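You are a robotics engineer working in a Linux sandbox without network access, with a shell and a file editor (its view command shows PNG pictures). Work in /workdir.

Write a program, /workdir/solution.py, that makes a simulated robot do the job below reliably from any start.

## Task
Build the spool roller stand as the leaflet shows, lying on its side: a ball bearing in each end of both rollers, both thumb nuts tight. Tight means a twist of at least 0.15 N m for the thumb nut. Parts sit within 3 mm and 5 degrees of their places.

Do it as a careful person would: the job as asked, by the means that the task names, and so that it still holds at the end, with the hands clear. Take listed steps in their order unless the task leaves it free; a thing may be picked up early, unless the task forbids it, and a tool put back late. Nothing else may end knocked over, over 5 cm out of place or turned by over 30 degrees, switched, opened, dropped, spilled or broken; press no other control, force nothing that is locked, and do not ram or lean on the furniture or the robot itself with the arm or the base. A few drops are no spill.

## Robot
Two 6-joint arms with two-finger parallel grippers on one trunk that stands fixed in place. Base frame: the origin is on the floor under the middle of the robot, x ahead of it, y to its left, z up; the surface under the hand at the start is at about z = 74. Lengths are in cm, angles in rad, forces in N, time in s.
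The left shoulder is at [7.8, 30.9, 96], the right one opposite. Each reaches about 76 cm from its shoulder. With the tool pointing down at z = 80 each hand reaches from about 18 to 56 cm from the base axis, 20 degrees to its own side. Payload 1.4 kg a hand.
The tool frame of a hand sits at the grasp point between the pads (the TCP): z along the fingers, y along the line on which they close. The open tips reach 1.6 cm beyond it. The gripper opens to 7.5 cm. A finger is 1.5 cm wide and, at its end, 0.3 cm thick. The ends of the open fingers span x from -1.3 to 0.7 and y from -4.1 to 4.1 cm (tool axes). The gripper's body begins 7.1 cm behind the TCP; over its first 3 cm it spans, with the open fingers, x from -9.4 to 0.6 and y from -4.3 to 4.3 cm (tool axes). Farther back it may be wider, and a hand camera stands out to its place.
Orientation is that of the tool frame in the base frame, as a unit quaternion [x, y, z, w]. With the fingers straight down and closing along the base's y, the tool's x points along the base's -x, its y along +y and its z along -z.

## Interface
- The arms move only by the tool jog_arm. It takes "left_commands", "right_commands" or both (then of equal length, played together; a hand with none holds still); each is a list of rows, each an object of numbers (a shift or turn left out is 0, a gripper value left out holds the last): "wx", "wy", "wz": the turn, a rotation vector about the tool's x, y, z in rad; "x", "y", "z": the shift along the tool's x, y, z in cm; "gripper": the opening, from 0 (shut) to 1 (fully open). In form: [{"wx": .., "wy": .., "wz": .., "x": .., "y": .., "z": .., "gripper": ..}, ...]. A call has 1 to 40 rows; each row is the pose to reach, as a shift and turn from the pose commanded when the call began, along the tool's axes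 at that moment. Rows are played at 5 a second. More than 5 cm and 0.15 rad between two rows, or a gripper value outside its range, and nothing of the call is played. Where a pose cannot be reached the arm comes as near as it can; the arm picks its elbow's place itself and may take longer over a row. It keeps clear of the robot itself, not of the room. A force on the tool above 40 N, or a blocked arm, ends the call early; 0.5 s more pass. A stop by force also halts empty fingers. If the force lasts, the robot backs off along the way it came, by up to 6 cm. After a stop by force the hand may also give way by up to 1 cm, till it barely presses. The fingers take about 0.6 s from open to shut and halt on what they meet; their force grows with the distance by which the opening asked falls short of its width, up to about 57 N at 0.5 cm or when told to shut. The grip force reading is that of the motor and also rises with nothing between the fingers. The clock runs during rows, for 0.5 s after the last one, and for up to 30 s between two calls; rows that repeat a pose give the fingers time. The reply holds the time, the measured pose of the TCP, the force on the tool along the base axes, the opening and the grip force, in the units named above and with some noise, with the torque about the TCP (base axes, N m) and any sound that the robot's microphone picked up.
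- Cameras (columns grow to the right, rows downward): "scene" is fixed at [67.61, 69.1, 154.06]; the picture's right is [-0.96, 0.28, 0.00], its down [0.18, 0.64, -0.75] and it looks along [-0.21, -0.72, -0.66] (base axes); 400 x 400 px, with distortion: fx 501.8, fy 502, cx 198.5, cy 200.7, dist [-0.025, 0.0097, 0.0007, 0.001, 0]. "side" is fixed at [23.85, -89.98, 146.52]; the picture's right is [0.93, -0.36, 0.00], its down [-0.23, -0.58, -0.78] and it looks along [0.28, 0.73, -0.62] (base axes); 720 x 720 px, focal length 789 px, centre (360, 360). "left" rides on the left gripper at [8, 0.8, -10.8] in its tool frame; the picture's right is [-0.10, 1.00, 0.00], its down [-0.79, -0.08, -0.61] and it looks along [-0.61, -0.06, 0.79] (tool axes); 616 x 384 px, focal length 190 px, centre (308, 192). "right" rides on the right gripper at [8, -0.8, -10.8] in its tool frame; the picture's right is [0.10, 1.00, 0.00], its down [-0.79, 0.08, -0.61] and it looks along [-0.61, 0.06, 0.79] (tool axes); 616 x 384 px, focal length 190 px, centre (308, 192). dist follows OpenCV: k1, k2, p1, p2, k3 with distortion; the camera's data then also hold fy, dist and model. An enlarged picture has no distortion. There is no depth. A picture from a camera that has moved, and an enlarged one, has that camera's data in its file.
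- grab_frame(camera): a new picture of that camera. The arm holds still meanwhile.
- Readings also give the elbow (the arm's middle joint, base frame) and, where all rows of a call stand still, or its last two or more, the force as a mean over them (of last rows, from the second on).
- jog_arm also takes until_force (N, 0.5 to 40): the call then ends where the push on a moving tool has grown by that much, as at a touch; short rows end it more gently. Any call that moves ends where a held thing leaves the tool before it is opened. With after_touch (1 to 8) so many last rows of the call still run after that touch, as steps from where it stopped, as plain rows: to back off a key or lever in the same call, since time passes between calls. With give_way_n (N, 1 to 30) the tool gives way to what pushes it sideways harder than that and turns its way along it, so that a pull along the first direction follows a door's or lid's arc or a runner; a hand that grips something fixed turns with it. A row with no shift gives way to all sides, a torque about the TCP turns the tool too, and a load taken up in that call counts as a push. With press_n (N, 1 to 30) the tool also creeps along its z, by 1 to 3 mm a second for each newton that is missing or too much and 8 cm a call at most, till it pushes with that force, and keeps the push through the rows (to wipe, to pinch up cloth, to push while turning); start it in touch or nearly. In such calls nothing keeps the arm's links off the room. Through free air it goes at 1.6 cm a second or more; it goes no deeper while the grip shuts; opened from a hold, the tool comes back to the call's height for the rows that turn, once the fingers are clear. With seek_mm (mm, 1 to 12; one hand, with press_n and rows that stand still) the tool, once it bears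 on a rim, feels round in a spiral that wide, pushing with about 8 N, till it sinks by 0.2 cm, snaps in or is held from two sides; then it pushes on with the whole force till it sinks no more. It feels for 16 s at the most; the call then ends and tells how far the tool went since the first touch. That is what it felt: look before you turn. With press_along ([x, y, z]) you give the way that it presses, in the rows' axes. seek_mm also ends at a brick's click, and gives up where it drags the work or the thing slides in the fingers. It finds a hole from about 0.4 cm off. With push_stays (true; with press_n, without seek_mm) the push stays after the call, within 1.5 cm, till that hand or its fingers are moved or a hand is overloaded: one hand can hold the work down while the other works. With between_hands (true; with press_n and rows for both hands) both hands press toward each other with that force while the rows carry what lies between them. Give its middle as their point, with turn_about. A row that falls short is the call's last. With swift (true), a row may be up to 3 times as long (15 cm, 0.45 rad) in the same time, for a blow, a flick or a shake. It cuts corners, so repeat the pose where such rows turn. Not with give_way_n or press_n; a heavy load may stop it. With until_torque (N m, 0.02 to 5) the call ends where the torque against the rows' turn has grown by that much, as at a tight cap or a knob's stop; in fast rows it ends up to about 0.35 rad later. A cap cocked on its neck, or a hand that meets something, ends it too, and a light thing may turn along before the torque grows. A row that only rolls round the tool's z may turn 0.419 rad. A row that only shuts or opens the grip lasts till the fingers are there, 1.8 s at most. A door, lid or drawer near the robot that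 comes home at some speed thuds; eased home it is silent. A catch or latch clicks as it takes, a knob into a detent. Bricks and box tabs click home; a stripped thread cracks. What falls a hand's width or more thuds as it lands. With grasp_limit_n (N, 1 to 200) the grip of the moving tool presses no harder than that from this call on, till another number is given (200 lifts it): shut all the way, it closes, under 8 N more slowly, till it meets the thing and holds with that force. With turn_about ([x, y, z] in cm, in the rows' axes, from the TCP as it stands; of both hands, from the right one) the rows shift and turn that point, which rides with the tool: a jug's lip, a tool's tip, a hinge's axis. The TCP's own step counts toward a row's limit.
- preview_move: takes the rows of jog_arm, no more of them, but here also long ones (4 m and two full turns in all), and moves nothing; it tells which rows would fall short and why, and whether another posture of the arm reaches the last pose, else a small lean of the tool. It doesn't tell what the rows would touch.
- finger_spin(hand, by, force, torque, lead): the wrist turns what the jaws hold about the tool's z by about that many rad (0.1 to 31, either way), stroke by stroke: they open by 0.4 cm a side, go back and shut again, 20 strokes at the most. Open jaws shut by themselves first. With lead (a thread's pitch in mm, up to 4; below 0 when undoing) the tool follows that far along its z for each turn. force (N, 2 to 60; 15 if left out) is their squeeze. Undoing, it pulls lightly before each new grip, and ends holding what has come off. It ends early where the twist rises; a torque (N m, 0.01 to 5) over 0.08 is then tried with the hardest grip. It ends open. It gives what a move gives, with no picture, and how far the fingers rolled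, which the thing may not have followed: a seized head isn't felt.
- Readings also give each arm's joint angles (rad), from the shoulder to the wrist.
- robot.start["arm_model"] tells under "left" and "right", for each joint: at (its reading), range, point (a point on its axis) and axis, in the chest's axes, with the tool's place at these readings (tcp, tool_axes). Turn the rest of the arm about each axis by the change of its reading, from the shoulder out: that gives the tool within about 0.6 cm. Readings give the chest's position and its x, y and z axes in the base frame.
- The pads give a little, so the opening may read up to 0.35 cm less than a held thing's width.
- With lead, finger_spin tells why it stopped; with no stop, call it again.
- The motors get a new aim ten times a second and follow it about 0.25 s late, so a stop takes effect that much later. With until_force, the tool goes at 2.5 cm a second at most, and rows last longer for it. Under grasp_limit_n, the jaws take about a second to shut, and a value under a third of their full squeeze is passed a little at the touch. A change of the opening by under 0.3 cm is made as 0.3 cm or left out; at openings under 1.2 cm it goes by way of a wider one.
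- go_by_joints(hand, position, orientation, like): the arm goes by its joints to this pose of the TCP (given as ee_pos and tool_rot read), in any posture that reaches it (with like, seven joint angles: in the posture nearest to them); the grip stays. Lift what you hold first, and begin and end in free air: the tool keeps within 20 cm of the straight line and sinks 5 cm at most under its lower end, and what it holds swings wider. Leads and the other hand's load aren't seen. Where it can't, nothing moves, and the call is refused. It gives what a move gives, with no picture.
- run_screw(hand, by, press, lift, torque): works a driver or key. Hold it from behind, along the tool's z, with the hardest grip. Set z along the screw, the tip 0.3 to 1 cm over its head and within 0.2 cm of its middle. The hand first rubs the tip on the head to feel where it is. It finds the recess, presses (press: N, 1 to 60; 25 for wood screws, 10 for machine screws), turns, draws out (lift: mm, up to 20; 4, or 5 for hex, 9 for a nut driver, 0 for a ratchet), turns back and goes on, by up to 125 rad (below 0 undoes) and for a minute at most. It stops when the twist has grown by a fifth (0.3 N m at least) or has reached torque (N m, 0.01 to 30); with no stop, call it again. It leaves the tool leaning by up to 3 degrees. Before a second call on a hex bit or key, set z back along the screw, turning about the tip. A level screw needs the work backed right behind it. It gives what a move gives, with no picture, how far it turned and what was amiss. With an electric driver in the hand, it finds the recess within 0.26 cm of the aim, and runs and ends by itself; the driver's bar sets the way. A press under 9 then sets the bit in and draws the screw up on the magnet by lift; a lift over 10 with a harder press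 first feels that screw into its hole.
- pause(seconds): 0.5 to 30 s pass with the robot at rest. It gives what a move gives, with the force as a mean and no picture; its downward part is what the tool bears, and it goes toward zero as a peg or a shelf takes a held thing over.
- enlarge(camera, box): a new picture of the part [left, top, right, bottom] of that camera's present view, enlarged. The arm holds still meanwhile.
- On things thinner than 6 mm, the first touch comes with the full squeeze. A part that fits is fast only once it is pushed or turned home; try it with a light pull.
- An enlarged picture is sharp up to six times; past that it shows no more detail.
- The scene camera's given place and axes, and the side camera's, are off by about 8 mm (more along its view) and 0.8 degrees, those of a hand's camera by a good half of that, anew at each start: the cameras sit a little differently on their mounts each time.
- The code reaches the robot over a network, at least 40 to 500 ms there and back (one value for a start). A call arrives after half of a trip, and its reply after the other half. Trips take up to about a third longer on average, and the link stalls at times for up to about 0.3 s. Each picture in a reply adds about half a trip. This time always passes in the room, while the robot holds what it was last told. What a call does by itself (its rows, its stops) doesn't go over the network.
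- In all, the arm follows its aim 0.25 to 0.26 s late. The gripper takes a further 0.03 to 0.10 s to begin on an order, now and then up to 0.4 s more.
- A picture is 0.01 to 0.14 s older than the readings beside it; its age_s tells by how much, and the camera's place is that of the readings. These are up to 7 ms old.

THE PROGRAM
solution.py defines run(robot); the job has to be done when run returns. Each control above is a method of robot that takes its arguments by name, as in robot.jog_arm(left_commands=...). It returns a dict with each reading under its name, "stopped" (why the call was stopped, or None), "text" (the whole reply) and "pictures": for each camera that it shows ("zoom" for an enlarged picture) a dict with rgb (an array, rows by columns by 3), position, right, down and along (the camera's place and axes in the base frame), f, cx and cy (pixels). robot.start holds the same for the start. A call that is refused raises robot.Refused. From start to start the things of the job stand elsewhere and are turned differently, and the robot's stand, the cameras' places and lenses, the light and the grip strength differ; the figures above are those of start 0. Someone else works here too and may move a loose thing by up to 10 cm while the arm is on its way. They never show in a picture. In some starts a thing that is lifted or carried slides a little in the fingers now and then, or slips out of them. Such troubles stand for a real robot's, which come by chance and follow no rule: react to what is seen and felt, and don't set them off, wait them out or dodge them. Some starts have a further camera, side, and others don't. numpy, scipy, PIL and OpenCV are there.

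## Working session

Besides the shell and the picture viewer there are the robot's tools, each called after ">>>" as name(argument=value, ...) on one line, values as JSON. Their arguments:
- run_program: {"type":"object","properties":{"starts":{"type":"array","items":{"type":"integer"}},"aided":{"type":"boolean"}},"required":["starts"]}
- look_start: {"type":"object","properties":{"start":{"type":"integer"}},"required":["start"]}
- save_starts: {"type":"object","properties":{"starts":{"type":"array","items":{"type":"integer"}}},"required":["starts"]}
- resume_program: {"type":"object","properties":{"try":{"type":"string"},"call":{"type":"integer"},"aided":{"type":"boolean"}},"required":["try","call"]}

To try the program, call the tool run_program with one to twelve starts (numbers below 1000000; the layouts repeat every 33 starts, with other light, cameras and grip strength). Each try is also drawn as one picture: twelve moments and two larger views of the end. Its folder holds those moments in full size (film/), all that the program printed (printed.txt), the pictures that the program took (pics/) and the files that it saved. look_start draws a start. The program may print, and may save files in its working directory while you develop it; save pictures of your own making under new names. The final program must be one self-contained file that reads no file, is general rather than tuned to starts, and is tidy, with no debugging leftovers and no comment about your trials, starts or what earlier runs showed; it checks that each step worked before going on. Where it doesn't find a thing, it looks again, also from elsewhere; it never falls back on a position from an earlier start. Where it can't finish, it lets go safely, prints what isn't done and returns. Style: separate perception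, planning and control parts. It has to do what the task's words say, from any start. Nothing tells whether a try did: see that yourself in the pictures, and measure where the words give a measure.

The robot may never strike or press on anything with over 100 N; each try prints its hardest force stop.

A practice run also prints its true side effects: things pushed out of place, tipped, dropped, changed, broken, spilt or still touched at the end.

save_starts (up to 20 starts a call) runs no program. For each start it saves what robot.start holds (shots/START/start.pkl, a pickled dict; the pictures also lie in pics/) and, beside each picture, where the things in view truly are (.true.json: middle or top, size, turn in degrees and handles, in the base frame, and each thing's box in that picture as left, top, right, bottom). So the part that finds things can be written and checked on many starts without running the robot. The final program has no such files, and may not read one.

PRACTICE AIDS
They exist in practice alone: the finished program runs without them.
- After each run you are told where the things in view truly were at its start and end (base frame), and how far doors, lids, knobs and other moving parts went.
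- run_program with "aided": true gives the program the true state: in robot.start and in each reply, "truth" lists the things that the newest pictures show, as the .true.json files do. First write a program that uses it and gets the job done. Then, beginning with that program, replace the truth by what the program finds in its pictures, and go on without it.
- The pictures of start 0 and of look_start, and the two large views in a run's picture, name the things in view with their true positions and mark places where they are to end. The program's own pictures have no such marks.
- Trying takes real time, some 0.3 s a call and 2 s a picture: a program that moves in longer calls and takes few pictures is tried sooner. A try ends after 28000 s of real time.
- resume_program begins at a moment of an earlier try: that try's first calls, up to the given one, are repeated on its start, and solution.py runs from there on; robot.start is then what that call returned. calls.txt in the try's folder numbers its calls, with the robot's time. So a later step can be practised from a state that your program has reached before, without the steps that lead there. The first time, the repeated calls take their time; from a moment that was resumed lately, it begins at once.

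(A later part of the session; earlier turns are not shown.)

```bash
cd /workdir && sed -n '/STEP 2/,/\[121\]/p' runs/046_start414/log.txt | cut -c1-170 | tail -32; grep -A12 "STEP 10" runs/046_start421/log.txt | head -3; sed -n '/\[44[0-9]\]/p' runs/046_start421/log.txt | cut -c1-170; ls runs/046_start414/f | head -30 | tr '\n' ' '
```

```text
   on stand thumb nut [ 0.02 -0.11 -0.04  0.22  0.04  0.  ]
   NEW [620] cross brace [35.0, -5.0, 78.6] y-92 t0
   stroke [620] left 160 tilt 30 twist 0.07 (0.13) w2.60 counted 9.66 ([83.6, 85.0], 123.0) [34.43 -5.49] 88
   fit 368 [622] axle plate 605/652 at [34.51 -5.46 74.  ] d [ 0.04 -0.07 -0.01] [-0.01 -0.06  0.17] sd [0.26 0.26 0.18]
   on stand thumb nut [ 0.11 -0.03 -0.06  0.03 -0.05  0.  ]
   NEW [623] flanged roller [34.8, -10.2, 78.7] y81 t1
   stroke [623] left 160 tilt 30 twist 0.06 (0.04) w2.64 counted 9.61 ([83.5, 84.9], -35.0) [34.47 -5.5 ] 88
   fit 369 [625] axle plate 606/650 at [34.52 -5.48 74.02] d [ 0.02 -0.04  0.02] [-0.01 -0.01 -0.02] sd [0.26 0.26 0.18]
   on stand thumb nut [ 0.12  0.05 -0.09  0.28 -0.02 -0.  ]
   NEW [626] axle plate [35.1, -5.0, 79.1] y88 t0
   stroke [626] left 160 tilt 30 twist 0.07 (0.08) w2.67 counted 9.55 ([83.5, 84.9], 167.0) [34.49 -5.49] 88
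   fit 370 [628] axle plate 611/653 at [34.63 -5.5  74.03] d [-0.   -0.14  0.02] [-0.02  0.    0.12] sd [0.26 0.26 0.18]
   on stand thumb nut [-0.01  0.01 -0.05  0.21 -0.02 -0.  ]
   stroke [629] left 160 tilt 30 twist 0.05 (0.04) w2.64 counted 9.49 ([83.4, 84.8], 9.0) [34.56 -5.51] 88
   fit 371 [631] axle plate 602/654 at [34.66 -5.47 74.01] d [ 0.04 -0.1  -0.  ] [-0.02 -0.04 -0.05] sd [0.26 0.26 0.18]
   on stand thumb nut [ 0.05  0.04 -0.08  0.15  0.04 -0.  ]
   stroke [632] left 160 tilt 30 twist 0.07 (0.09) w2.60 counted 9.44 ([83.4, 84.8], -150.0) [34.61 -5.5 ] 88
   fit 372 [634] axle plate 612/653 at [34.67 -5.5  74.03] d [ 0.01 -0.06  0.03] [-0.04 -0.   -0.05] sd [0.26 0.26 0.18]
   on stand thumb nut [-0.02  0.08  0.02  0.27  0.1   0.  ]
   stroke [635] left 160 tilt 30 twist 0.1 (0.06) w2.64 counted 9.38 ([83.3, 84.7], 53.0) [34.64 -5.5 ] 88
   fit 373 [637] axle plate 408/424 at [34.62 -5.56 74.03] d [-0.05  0.01  0.02] [ 0.02  0.03 -0.17] sd [0.26 0.28 0.19]
   on stand thumb nut [ 0.02 -0.19  0.1   0.33 -0.26 -0.  ]
   stroke [638] left 70 tilt 30 twist 0.15 (0.12) w2.67 counted 9.33 ([83.3, 84.7], -16.0) [34.64 -5.53] 88
   fit 374 [640] axle plate 429/449 at [34.61 -5.57 73.98] d [-0.05  0.03 -0.03] [ 0.07 -0.01  0.03] sd [0.25 0.28 0.19]
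   on stand thumb nut [ 0.17 -0.19  0.3   0.1  -0.25  0.  ]
   stroke [641] left 35 tilt 30 twist 0.36 (0.30) w2.67 counted 9.30 ([83.3, 84.7], -49.0) [34.65 -5.56] 88
   fit 375 [643] axle plate 417/439 at [34.7  -5.54 73.98] d [ 0.02 -0.06 -0.03] [ 0.02 -0.02 -0.07] sd [0.25 0.27 0.19]
   on stand thumb nut [ 0.06 -0.1   0.18  0.05 -0.23  0.  ]
   NEW [644] ball bearing [35.7, 0.1, 75.3] y-125 t0
   stroke [644] left 35 tilt 30 twist 0.97 (0.98) w2.60 counted 9.30 ([83.3, 84.7], -56.0) [34.68 -5.56] 88
== checkpoint end call 653 t=1826.5 cpu=112
DONE
STEP 10 fastening a thumb nut
  pick NUT-> [338] thumb nut left at [ 36.84 -11.87  74.  ] tilt 20 course -62 cost 0.4
   fit 229 [342] thumb nut   86/ 86 at [ 36.9  -11.76  73.87] d [ 0.11 -0.05 -0.12] [ 0.12 -0.13  0.07] sd [0.28 0.27 0.3 ]
   fit 262 [444] thumb nut   62/ 62 at [45.21 -4.07 85.53] d [ 0.01 -0.01 -0.01] [ 0.01  0.01 -0.  ] sd [0.22 0.22 0.3 ]
   fit 263 [444] axle plate 355/562 at [44.57  0.84 73.92] d [ 0.09 -0.08 -0.08] [-0.54 -0.04  0.8 ] sd [0.4  0.41 0.2 ]
   offset [444] [ 0.79 -2.14 22.91 -0.38  0.7  -0.84]
   fit 264 [447] thumb nut   62/ 62 at [45.27 -4.34 84.34] d [-0.  0.  0.] [ 0.04 -0.16  0.  ] sd [0.22 0.22 0.3 ]
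   fit 265 [447] axle plate 236/420 at [44.76  0.88 74.  ] d [ 0.03 -0.02  0.  ] [-0.07  0.05  0.08] sd [0.11 0.11 0.1 ]
   fit 266 [448] axle plate 211/353 at [44.77  0.87 74.03] d [ 0.04 -0.01  0.02] [-0.09  0.07  0.08] sd [0.54 0.55 0.19]
  forget [448] axle plate [44.78  0.91 74.  ]
  TROUBLE [448] Missing the axle plate is not where it was < locate measure line_up start fasten attempt
  RECOVER [448] False
007.pkl 017.pkl 025.pkl 026.pkl 027.pkl 028.pkl 031.pkl 031_thumb.jpg 040.pkl 041.pkl 046.pkl 050_thumb.jpg 051.pkl 060.pkl 061.pkl 063.pkl 064.pkl 065.pkl 072.pkl 074.pkl 076.pkl 077.pkl 082.pkl 084.pkl 086.pkl 087.pkl 088.pkl 093.pkl 095.pkl 097.pkl 
```

```bash
cd /workdir; ls; wc -l src/*.py; cat src/d_belief.py
```

```text
cmd
dev
pics
runs
shots
solution.py
src
src_bak11
src_bak12
src_bak13
start0
view
   114 src/a_base.py
   456 src/b_shapes.py
    91 src/b_zchain.py
   263 src/c_vision.py
   197 src/d_belief.py
   301 src/e_eye.py
   482 src/f_plan.py
   118 src/g_arm.py
   135 src/h_cell.py
   202 src/i_scout.py
   326 src/j_fitter.py
   156 src/k_nuts.py
    77 src/l_job.py
  2918 total


# ======================================================================================
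# Perception: where the hands and the things truly are
# ======================================================================================

BENCH = 74.0


@dataclass(eq=False)
class Thing:
    """A part that stands or lies somewhere."""
    shape: Shape
    pose: np.ndarray

    @property
    def place(self):
        return self.pose[:3, 3]


@dataclass
class Load:
    """A part in the fingers, with its pose in the tool's axes."""
    shape: Shape
    pose: np.ndarray
    width: float
    way: Shape = None             # how it has to be put down on the bench before it can be fitted


def carried(lever, axes):
    """Maps a shift and turn at one point, in base axes, to those at a point lever away, in the given axes."""
    return np.block([[axes.T, -axes.T @ skew(lever)], [np.zeros((3, 3)), axes.T]])


class Belief:
    """A Kalman filter over the errors of both arms' readings and the poses of the things on the bench."""

    ARM_DOUBT = np.array([[0.03, 0.03, 0.03, 0.045, 0.045, 0.055],      # the zero of each joint
                          [0.0, 0.02, 0.02, 0.03, 0.03, 0.03],          # how it sags under the hand's weight
                          [0.003, 0.003, 0.003, 0.004, 0.004, 0.004],   # its error in the present posture alone
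                          [0.7, 0.7, 0.7, 0.012, 0.014, 0.002],         # shift and turn of the shoulder
                          [0.15, 0.15, 0.15, 0.008, 0.008, 0.008]])     # and of the fingers on the wrist
    JOINT_NOISE = np.array([0.0015, 0.001, 0.001, 0.0015, 0.0015, 0.0015])
    HAND_WEIGHT_AT, CAMERA_AT = np.array([-4.5, 0.0, -14.0]), np.array([8.0, 0.0, -10.8])

    def __init__(self, start):
        self.chains = {hand: Chain(start, hand) for hand in HANDS}
        self.joints = {hand: chain.home.copy() for hand, chain in self.chains.items()}
        self.errors = {hand: np.zeros_like(self.ARM_DOUBT) for hand in HANDS}
        self.openings = {hand: float(start[hand + "_width"]) for hand in HANDS}
        self.loads = dict.fromkeys(HANDS)
        self.things = []
        self.last_seen = dict.fromkeys(NEEDED, np.array([45.0, 0.0, BENCH]))
        self.slots = {}
        self.covariance = np.zeros((0, 0))
        for hand in HANDS:
            self.open_slot(hand, self.ARM_DOUBT.ravel())

    def open_slot(self, key, deviations):
        size = len(self.covariance)
        self.slots[key] = np.arange(size, size + len(deviations))
        self.covariance = block_diag(self.covariance, doubt_of(deviations))

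    # ---- the arms

    def levers(self, tool, motion):
        arm = tool[..., :3, :3] @ self.HAND_WEIGHT_AT
        return (motion[..., 4, :] * arm[..., :1] - motion[..., 3, :] * arm[..., 1:2] - motion[..., 2, :]) / 40

    def ends(self, hand):
        """The corrections that stand before and behind the arm's chain."""
        shoulder = pose(self.chains[hand].shoulder)
        return stepped(shoulder, self.errors[hand][3]) @ inv(shoulder), stepped(np.eye(4), self.errors[hand][4])

    def bend(self, hand, joints):
        zero, sag, local = self.errors[hand][:3]
        return zero + local + sag * self.levers(*self.chains[hand].motion(joints))

    def tool(self, hand, joints=None):
        """The tool's true pose at these readings of the joints, or at the present ones."""
        joints = self.joints[hand] if joints is None else joints
        before, behind = self.ends(hand)
        return before @ self.chains[hand].forward(joints + self.bend(hand, joints)) @ behind

    def joints_for(self, hand, targets):
        """The readings at which the tool truly has these poses, and the room that they leave to the limits.

        The wrist's stop goes by where the tool truly is, which may be a little farther out than is believed.
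        """
        chain, (before, behind) = self.chains[hand], self.ends(hand)
        bent, reached = chain.inverse(inv(before) @ targets @ inv(behind))
        joints = bent - self.bend(hand, bent - self.bend(hand, bent))
        farther = poses(targets[..., :3, 3] + radial(chain.bearing(targets[..., :3, 3])), targets[..., :3, :3])
        wrist = chain.inverse(farther, bent.reshape(-1, 6), 2)[0][..., 3]
        return joints, np.where(reached, np.minimum(chain.room(joints), chain.WRIST_STOP - wrist), -1.0)

    def arm_moved(self, hand, joints):
        local = self.slots[hand][12:18]
        keep = np.exp(-norm(joints - self.joints[hand]) / 0.6)
        self.joints[hand] = joints
        self.errors[hand][2] *= keep
        self.covariance[local] *= keep
        self.covariance[:, local] *= keep
        self.covariance[local, local] += (1 - keep ** 2) * self.ARM_DOUBT[2] ** 2 + self.JOINT_NOISE ** 2

    def arm_pushed(self, hand):
        """A load bends the arm in ways that its readings do not show."""
        local = self.slots[hand][12:18]
        self.covariance[local, local] += self.ARM_DOUBT[2] ** 2

    # ---- the things

    def add(self, shape, where, shift, turn, rise=0.02, tilt=0.002):
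        thing = Thing(shape, where)
        self.things.append(thing)
        self.open_slot(thing, np.zeros(6))
        self.put(thing, where, shift, turn, rise, tilt)
        return thing

    def put(self, thing, where, shift, turn, rise=0.02, tilt=0.002):
        """Forgets where the thing was, and takes it to be about here."""
        slot = self.slots[thing]
        thing.pose = where
        self.covariance[slot] = self.covariance[:, slot] = 0
        self.covariance[slot, slot] = np.square([shift, shift, rise, tilt, tilt, turn if thing.shape.symmetry else 1e-4])

    def remove(self, thing):
        self.things.remove(thing)
        gone = self.slots.pop(thing)
        self.covariance = np.delete(np.delete(self.covariance, gone, 0), gone, 1)
        self.slots = {key: slot - len(gone) * (slot > gone[0]) for key, slot in self.slots.items()}

    def lose(self, shape, where):
        """Notes where to look first for what has gone from this pose."""
        self.last_seen.update((part, place[:3, 3]) for part, place in shape.pieces(where))

    def loosen(self, thing, shift, turn):
        """The thing may have been moved by about so much."""
        level = self.slots[thing][[0, 1, 5]]
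        self.covariance[level, level] += np.square([shift, shift, turn if thing.shape.symmetry else 0])

    def all(self, shape):
        return [thing for thing in self.things if thing.shape.part is shape]

    def pieces(self):
        """All parts on the bench and on the stand, each with its pose."""
        return [piece for thing in self.things for piece in thing.shape.pieces(thing.pose)]

    def lacking(self, shape):
        """How many parts of this shape are neither on the bench, nor on the stand, nor in a hand."""
        held = [piece for load in self.loads.values() if load for piece in load.shape.pieces(load.pose)]
        return NEEDED[shape] - sum(part is shape for part, _ in self.pieces() + held)

    def holder_of(self, kind):
        return next((hand for hand, load in self.loads.items() if load and isinstance(load.shape, kind)), None)

    @property
    def stand(self):
        return next((thing for thing in self.things if isinstance(thing.shape, Stand)), None)

    def expectation(self, hand, thing):
        """How each unknown moves the thing as this hand's camera sees it, and how far that may be off in all."""
        tool, motion = self.chains[hand].motion(self.joints[hand] + self.bend(hand, self.joints[hand]))
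        at_tool = np.hstack([motion, motion * self.levers(tool, motion), motion,
                             carried(tool[:3, 3] - self.chains[hand].shoulder, np.eye(3)),
                             block_diag(tool[:3, :3], tool[:3, :3])])
        slopes = np.zeros((6, len(self.covariance)))
        slopes[:, self.slots[hand]] = -carried(thing.place - tool[:3, 3], thing.pose[:3, :3]) @ at_tool
        slopes[:, self.slots[thing]] = np.eye(6)
        depth = apply(inv(thing.pose) @ tool, self.CAMERA_AT) * thing.shape.depth_error
        noise = doubt_of(np.repeat(thing.shape.fit_error, 3)) + block_diag(np.outer(depth, depth), np.zeros((3, 3)))
        return slopes, slopes @ self.covariance @ slopes.T + noise

    def correct(self, hand, thing, fit):
        """Takes in a fit that began from the expectation; refuses one that is too unlikely."""
        slopes, doubt = self.expectation(hand, thing)
        step = difference(thing.pose, fit.pose)
        if step @ np.linalg.solve(doubt, step) > 45:
            return False
        self.update(slopes, doubt, step, fit.spread)
        return True

    def rest_at(self, thing, height):
        """The thing is now known to rest this high above the bench."""
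        slopes = np.eye(len(self.covariance))[self.slots[thing][2:3]]
        noise = doubt_of(0.02)
        self.update(slopes, slopes @ self.covariance @ slopes.T + noise, np.array([BENCH + height - thing.place[2]]), 0)

    def update(self, slopes, doubt, step, spread):
        gain = np.linalg.solve(doubt, slopes @ self.covariance).T
        change = gain @ step
        self.covariance -= gain @ (doubt - spread) @ gain.T
        self.covariance = (self.covariance + self.covariance.T) / 2
        for each in HANDS:
            self.errors[each] += change[self.slots[each]].reshape(self.ARM_DOUBT.shape)
        for each in self.things:
            each.pose = stepped(each.pose, change[self.slots[each]])
```

```bash
cd /workdir; cat src/l_job.py; cat dev/t_prior.py; cat dev/build.py; cat dev/stub.py
```

```text
# ======================================================================================
# The job: the steps of the leaflet
# ======================================================================================

class Job:
    PATIENCE = 10                 # how many mishaps a step may have; a search in vain counts as five

    def __init__(self, robot):
        self.cell = Cell(robot)
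        self.belief = self.cell.belief
        self.scout = Scout(self.cell)
        self.fitter = Fitter(self.cell, self.scout)
        self.spinner = Spinner(self.cell, self.fitter)
        self.mishaps = (Trouble, robot.Refused, ValueError, cv2.error)

    def steps(self):
        yield "finding the parts", self.scout.survey
        yield "setting out the axle plate", self.set_out
        for seat in SEATS:
            yield f"fitting a {seat.shape.name}", functools.partial(self.fitter.fit, seat)
        for end in ENDS:
            yield "fastening a thumb nut", functools.partial(self.spinner.fasten, end)

    def set_out(self):
        self.scout.restock()
        self.fitter.settle_stand()

    def attempt(self, step):
        """Does a step; after a mishap it takes stock and tries again."""
        patience = self.PATIENCE
        for count in itertools.count():
            try:
                if count:
                    self.recover(regrasp=count % 3 == 0)
                return step()
            except self.mishaps as mishap:
                patience -= 5 if isinstance(mishap, Lost) else 1
                if patience <= 0:
                    raise

    def recover(self, regrasp):
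        self.with_both_hands(self.cell.withdraw, self.cell.park)
        if not self.scout.surveyed:
            return
        if self.belief.stand:
            self.fitter.inspect()
            self.scout.find_stand()
        self.set_out()
        for hand, load in self.belief.loads.items():
            if load and (regrasp or load.way):
                self.fitter.put_aside(hand)

    def with_both_hands(self, *moves):
        """Makes each move with each hand, as far as it goes."""
        for move, hand in itertools.product(moves, HANDS):
            with contextlib.suppress(*self.mishaps):
                move(hand)

    def clear_hands(self):
        """Puts down whatever the hands still hold, and takes them away from the work."""
        self.with_both_hands(self.cell.withdraw, self.fitter.put_aside, self.cell.park)

    def build(self):
        steps = list(self.steps())
        for index, (_, step) in enumerate(steps):
            try:
                self.attempt(step)
            except self.mishaps as mishap:
                print(f"Stopped because {mishap}. Not done: {', '.join(name for name, _ in steps[index:])}.")
                break
        self.clear_hands()


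def run(robot):
    Job(robot).build()
import h as H, sol as S, numpy as np, glob, os, re, pickle
rows=[]; seen=set()
for ck in sorted(glob.glob('/workdir/runs/0[34]*/ck_09.pkl'))[::-1]:
    st=int(ck.split('start')[1].split('/')[0])
    if st in seen: continue
    try: job,k=H.load(ck); b=job.belief; assert b.errors['left'].shape==(5,6)
    except Exception as e: continue
    seen.add(st); rows.append((st,b))
print(len(rows))
pickle.dump([(st,b.errors,b.chains,b.covariance[:60,:60]) for st,b in rows],open('/tmp/errs.pkl','wb'))
np.set_printoptions(precision=2,suppress=True,linewidth=200)
E=np.array([b.errors[h] for st,b in rows for h in S.HANDS])
print('rms',np.sqrt((E**2).mean(0))*[[1000]*6,[1000]*6,[1000]*6,[1,1,1,1000,1000,1000],[1,1,1,1000,1000,1000]])
print('mean',E.mean(0)*[[1000]*6,[1000]*6,[1000]*6,[1,1,1,1000,1000,1000],[1,1,1,1000,1000,1000]])
print('max',np.abs(E).max(0)*[[1000]*6,[1000]*6,[1000]*6,[1,1,1,1000,1000,1000],[1,1,1,1000,1000,1000]])
def err(b,h,q):
    return S.difference(S.pose(b.chains[h].forward(q)[:3,3]),S.pose(b.tool(h,q)[:3,3]))[:3]
for name in ['home',(30,30,99),(30,20,80),(40,20,80),(40,20,90),(40,31,80),(45,10,80),(50,30,80),(35,31,90)]:
    D=[]
    for st,b in rows:
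        for h in S.HANDS:
            ch=b.chains[h]
            q=ch.home if name=='home' else ch.inverse(S.pose(np.array(name)*[1,S.SIDES[h],1],S.tool_rotation(0)))[0]
            D.append(err(b,h,q))
    D=np.array(D); L,R=D[::2],D[1::2]
    print(name,'rms',np.sqrt((D**2).mean(0)),'L-R',np.sqrt(((L-R)**2).mean(0)/2),'max',np.abs(D).max(0))
import glob,sys
txt=''.join(open(f).read() for f in sorted(glob.glob('/workdir/src/*.py')))
open('/workdir/dev/sol.py','w').write(txt)
if len(sys.argv)>1: open('/workdir/solution.py','w').write(txt)
import sys; sys.path.insert(0,'/workdir/dev')
import h as H
def run(robot):
    H.G.update(save='bad',dump='bad')
    H.drive(robot)
```

```bash
cd /workdir; cat src/b_zchain.py; cat src/a_base.py | sed -n 1,114p; cd dev; timeout 300 python3 t_prior.py
```

```text
# ======================================================================================
# Geometry: the arms
# ======================================================================================

def skew(v):
    return np.cross(np.eye(3), v)


def poses(positions, rotations):
    """Like pose, for any number of them."""
    result = np.zeros(np.shape(rotations)[:-2] + (4, 4))
    result[..., :3, :3], result[..., :3, 3], result[..., 3, 3] = rotations, positions, 1
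    return result


class Chain:
    """The kinematics of one arm as its readings describe it; all methods take whole batches."""
    STRAIGHTEST = 0.52            # with a straighter elbow, the joints' friction reads as a force on the tool
    WRIST_STOP = np.pi / 2

    def __init__(self, start, hand):
        model = start["arm_model"][hand]
        chest = pose(start["chest position"], nearest_rotation(np.transpose(start["chest axes"])))
        self.used = used = [i for i, (low, high) in enumerate(model["range"]) if high > low]
        self.home = np.array(model["at"])[used]
        self.low, self.high = np.array(model["range"])[used].T
        self.low[2] = self.STRAIGHTEST
        self.points = apply(chest, np.array(model["point"])[used])
        self.axes = unit(np.array(model["axis"])[used] @ chest[:3, :3].T)
        self.tool = chest @ pose(model["tcp"], nearest_rotation(np.transpose(model["tool_axes"])))
        self.shoulder = self.points[0]
        self.generators = np.zeros((len(used), 4, 4))
        for generator, axis, point in zip(self.generators, self.axes, self.points):
            generator[:3, :3], generator[:3, 3] = skew(axis), np.cross(point, axis)

    def links(self, joints):
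        """How each link has moved from its home; the links are the first axis of the result."""
        turns = np.moveaxis(np.asarray(joints) - self.home, -1, 0)[..., None, None]
        steps = [np.eye(4) + np.sin(t) * g + (1 - np.cos(t)) * (g @ g) for t, g in zip(turns, self.generators)]
        return np.array(list(itertools.accumulate(steps, np.matmul)))

    def forward(self, joints):
        return self.links(joints)[-1] @ self.tool

    def motion(self, joints):
        """The tool's pose, and the shift and turn that each joint gives the tool's point."""
        links = self.links(joints)
        tool = links[-1] @ self.tool
        axes = np.einsum("j...ab,jb->j...a", links[..., :3, :3], self.axes)
        points = np.einsum("j...ab,jb->j...a", links[..., :3, :3], self.points) + links[..., :3, 3]
        return tool, np.moveaxis(np.concatenate([np.cross(axes, tool[..., :3, 3] - points), axes], -1), 0, -1)

    def bearing(self, points):
        away = np.asarray(points)[..., :2] - self.shoulder[:2]
        return np.arctan2(away[..., 1], away[..., 0])

    def seed(self, targets):
        """The home posture, swung round to each target and rolled like it."""
        joints = np.tile(self.home, (len(targets), 1))
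        swing = wrap(self.bearing(targets[:, :3, 3]) - self.bearing(self.tool[:3, 3]))
        joints[:, 0] += swing * np.sign(self.axes[0, 2])
        turn = np.swapaxes(self.forward(joints)[:, :3, :3], 1, 2) @ targets[:, :3, :3]
        roll = np.arctan2(turn[:, 1, 0] - turn[:, 0, 1], turn[:, 0, 0] + turn[:, 1, 1])
        joints[:, -1] = wrap(joints[:, -1] + roll * np.sign(self.axes[-1] @ self.tool[:3, 2]))
        return joints

    def inverse(self, targets, seed=None, rounds=25):
        """The joints for each target, whatever their limits, and whether they do reach it."""
        batch = np.reshape(targets, (-1, 4, 4))
        joints = self.seed(batch) if seed is None else np.array(np.broadcast_to(seed, (len(batch), 6)))
        scale = np.array([1, 1, 1, 20, 20, 20])
        busy = np.arange(len(batch))
        for _ in range(rounds):
            tool, motion = self.motion(joints[busy])
            turn = Rotation.from_matrix(batch[busy, :3, :3] @ np.swapaxes(tool[:, :3, :3], 1, 2)).as_rotvec()
            miss = np.hstack([batch[busy, :3, 3] - tool[:, :3, 3], turn]) * scale
            off = np.abs(miss).max(1) > 1e-3
            busy, miss, motion = busy[off], miss[off], motion[off] * scale[:, None]
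            if not len(busy):
                break
            back = np.swapaxes(motion, 1, 2)
            step = np.linalg.solve(back @ motion + 0.3 * np.eye(6), back @ miss[..., None])[..., 0]
            joints[busy] += step / np.maximum(1, np.abs(step).max(1, keepdims=True) / 0.4)
        shape = np.shape(targets)[:-2]
        return joints.reshape(shape + (6,)), ~np.isin(np.arange(len(batch)), busy).reshape(shape)

    def room(self, joints):
        """How far the joint that is nearest to a limit is from it."""
        return np.minimum(joints - self.low, self.high - joints).min(-1)
"""Builds the spool roller stand with two soft arms that are guided by their hand cameras.

The file has five parts: geometry, perception, planning, control and the job itself.
Lengths are in cm, angles in rad, and poses are 4 x 4 matrices.
"""
import collections
import contextlib
import functools
import itertools
from dataclasses import dataclass, field, replace

import cv2
import numpy as np
from scipy.linalg import block_diag
from scipy.spatial import ConvexHull
from scipy.spatial.transform import Rotation
from scipy.stats import siegelslopes

# ======================================================================================
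# Geometry
# ======================================================================================

UP = np.array([0.0, 0.0, 1.0])
HANDS = ("left", "right")
SIDES = {"left": 1, "right": -1}
OTHER = {"left": "right", "right": "left"}
DEG = np.pi / 180


def unit(v):
    v = np.asarray(v, float)
    return v / np.maximum(np.linalg.norm(v, axis=-1, keepdims=True), 1e-12)


def norm(v):
    return float(np.linalg.norm(v))


def wrap(angle, period=2 * np.pi):
    return (angle + period / 2) % period - period / 2


def rot(vector):
    return cv2.Rodrigues(np.asarray(vector, float))[0]


def rot_z(angle):
    return rot([0.0, 0.0, angle])


def rot_vector(matrix):
    return Rotation.from_matrix(matrix).as_rotvec()


def nearest_rotation(matrix):
    return Rotation.from_matrix(matrix).as_matrix()


def turn_between(a, b):
    """The smallest rotation that takes direction a to direction b."""
    a, b = unit(a), unit(b)
    axis = np.cross(a, b)
    return rot(unit(axis) * np.arctan2(norm(axis), a @ b))


def angle_between(a, b):
    return float(np.arccos(np.clip(unit(a) @ unit(b), -1, 1)))


def pose(position=(0, 0, 0), rotation=None):
    result = np.eye(4)
    result[:3, 3] = position
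    if rotation is not None:
        result[:3, :3] = rotation
    return result


def inv(p):
    return pose(-p[:3, :3].T @ p[:3, 3], p[:3, :3].T)


def apply(p, points):
    return np.asarray(points, float) @ p[:3, :3].T + p[:3, 3]


def shifted(p, shift):
    return pose(p[:3, 3] + shift, p[:3, :3])


def difference(a, b):
    """Shift and turn from pose a to pose b, in the axes of a."""
    step = inv(a) @ b
    return np.r_[step[:3, 3], rot_vector(step[:3, :3])]


def stepped(p, step):
    return p @ pose(step[:3], rot(step[3:]))


def blend(a, b, share):
    return stepped(a, difference(a, b) * share)


def heading(p):
    return float(np.arctan2(p[1, 0], p[0, 0]))


def lean(p):
    return angle_between(p[:3, 2], UP)


def upright(p):
    """The same pose with its z axis turned to the vertical."""
    return pose(p[:3, 3], turn_between(p[:3, 2], UP) @ p[:3, :3])
65
rms [[20.13 11.93  7.75 40.28 30.82 42.84]
 [ 0.    9.96  6.62 14.89  4.93  0.04]
 [ 0.86  0.79  0.53  1.63  1.72  0.59]
 [ 1.2   0.62  0.22  3.29 13.8   0.09]
 [ 0.07  0.05  0.07  3.42  3.9   0.96]]
mean [[ -5.12   5.25  -0.8   10.85  -6.78  -6.98]
 [  0.     8.41   0.01   5.72   2.26   0.01]
 [  0.39   0.17   0.22  -0.1    0.85  -0.27]
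 [ -0.15  -0.15  -0.02  -1.02 -12.66   0.01]
 [  0.06  -0.01  -0.01  -0.97   2.56   0.36]]
max [[ 62.63  74.27  26.73 102.03  85.06 138.55]
 [  0.    33.02  23.9   79.52  31.88   0.22]
 [  4.11   3.54   2.33  12.3    5.13   2.35]
 [  3.71   1.57   1.08  11.64  24.1    0.28]
 [  0.15   0.15   0.38  18.28   8.73   2.44]]
home rms [0.95 0.76 0.16] L-R [0.73 0.59 0.16] max [2.93 2.79 0.48]
(30, 30, 99) rms [0.97 0.55 0.19] L-R [0.69 0.27 0.14] max [2.26 1.72 0.62]
(30, 20, 80) rms [0.88 0.57 0.15] L-R [0.51 0.53 0.11] max [1.95 1.58 0.41]
(40, 20, 80) rms [0.89 0.67 0.1 ] L-R [0.48 0.52 0.09] max [1.99 1.93 0.3 ]
(40, 20, 90) rms [0.9  0.65 0.1 ] L-R [0.5  0.47 0.1 ] max [2.06 1.89 0.35]
(40, 31, 80) rms [0.97 0.68 0.13] L-R [0.68 0.31 0.12] max [2.13 2.36 0.39]
(45, 10, 80) rms [0.84 0.81 0.1 ] L-R [0.3  0.73 0.09] max [1.89 2.09 0.25]
(50, 30, 80) rms [0.99 0.82 0.11] L-R [0.67 0.39 0.12] max [2.13 2.93 0.34]
(35, 31, 90) rms [0.96 0.62 0.16] L-R [0.69 0.28 0.13] max [2.21 2.06 0.53]
```

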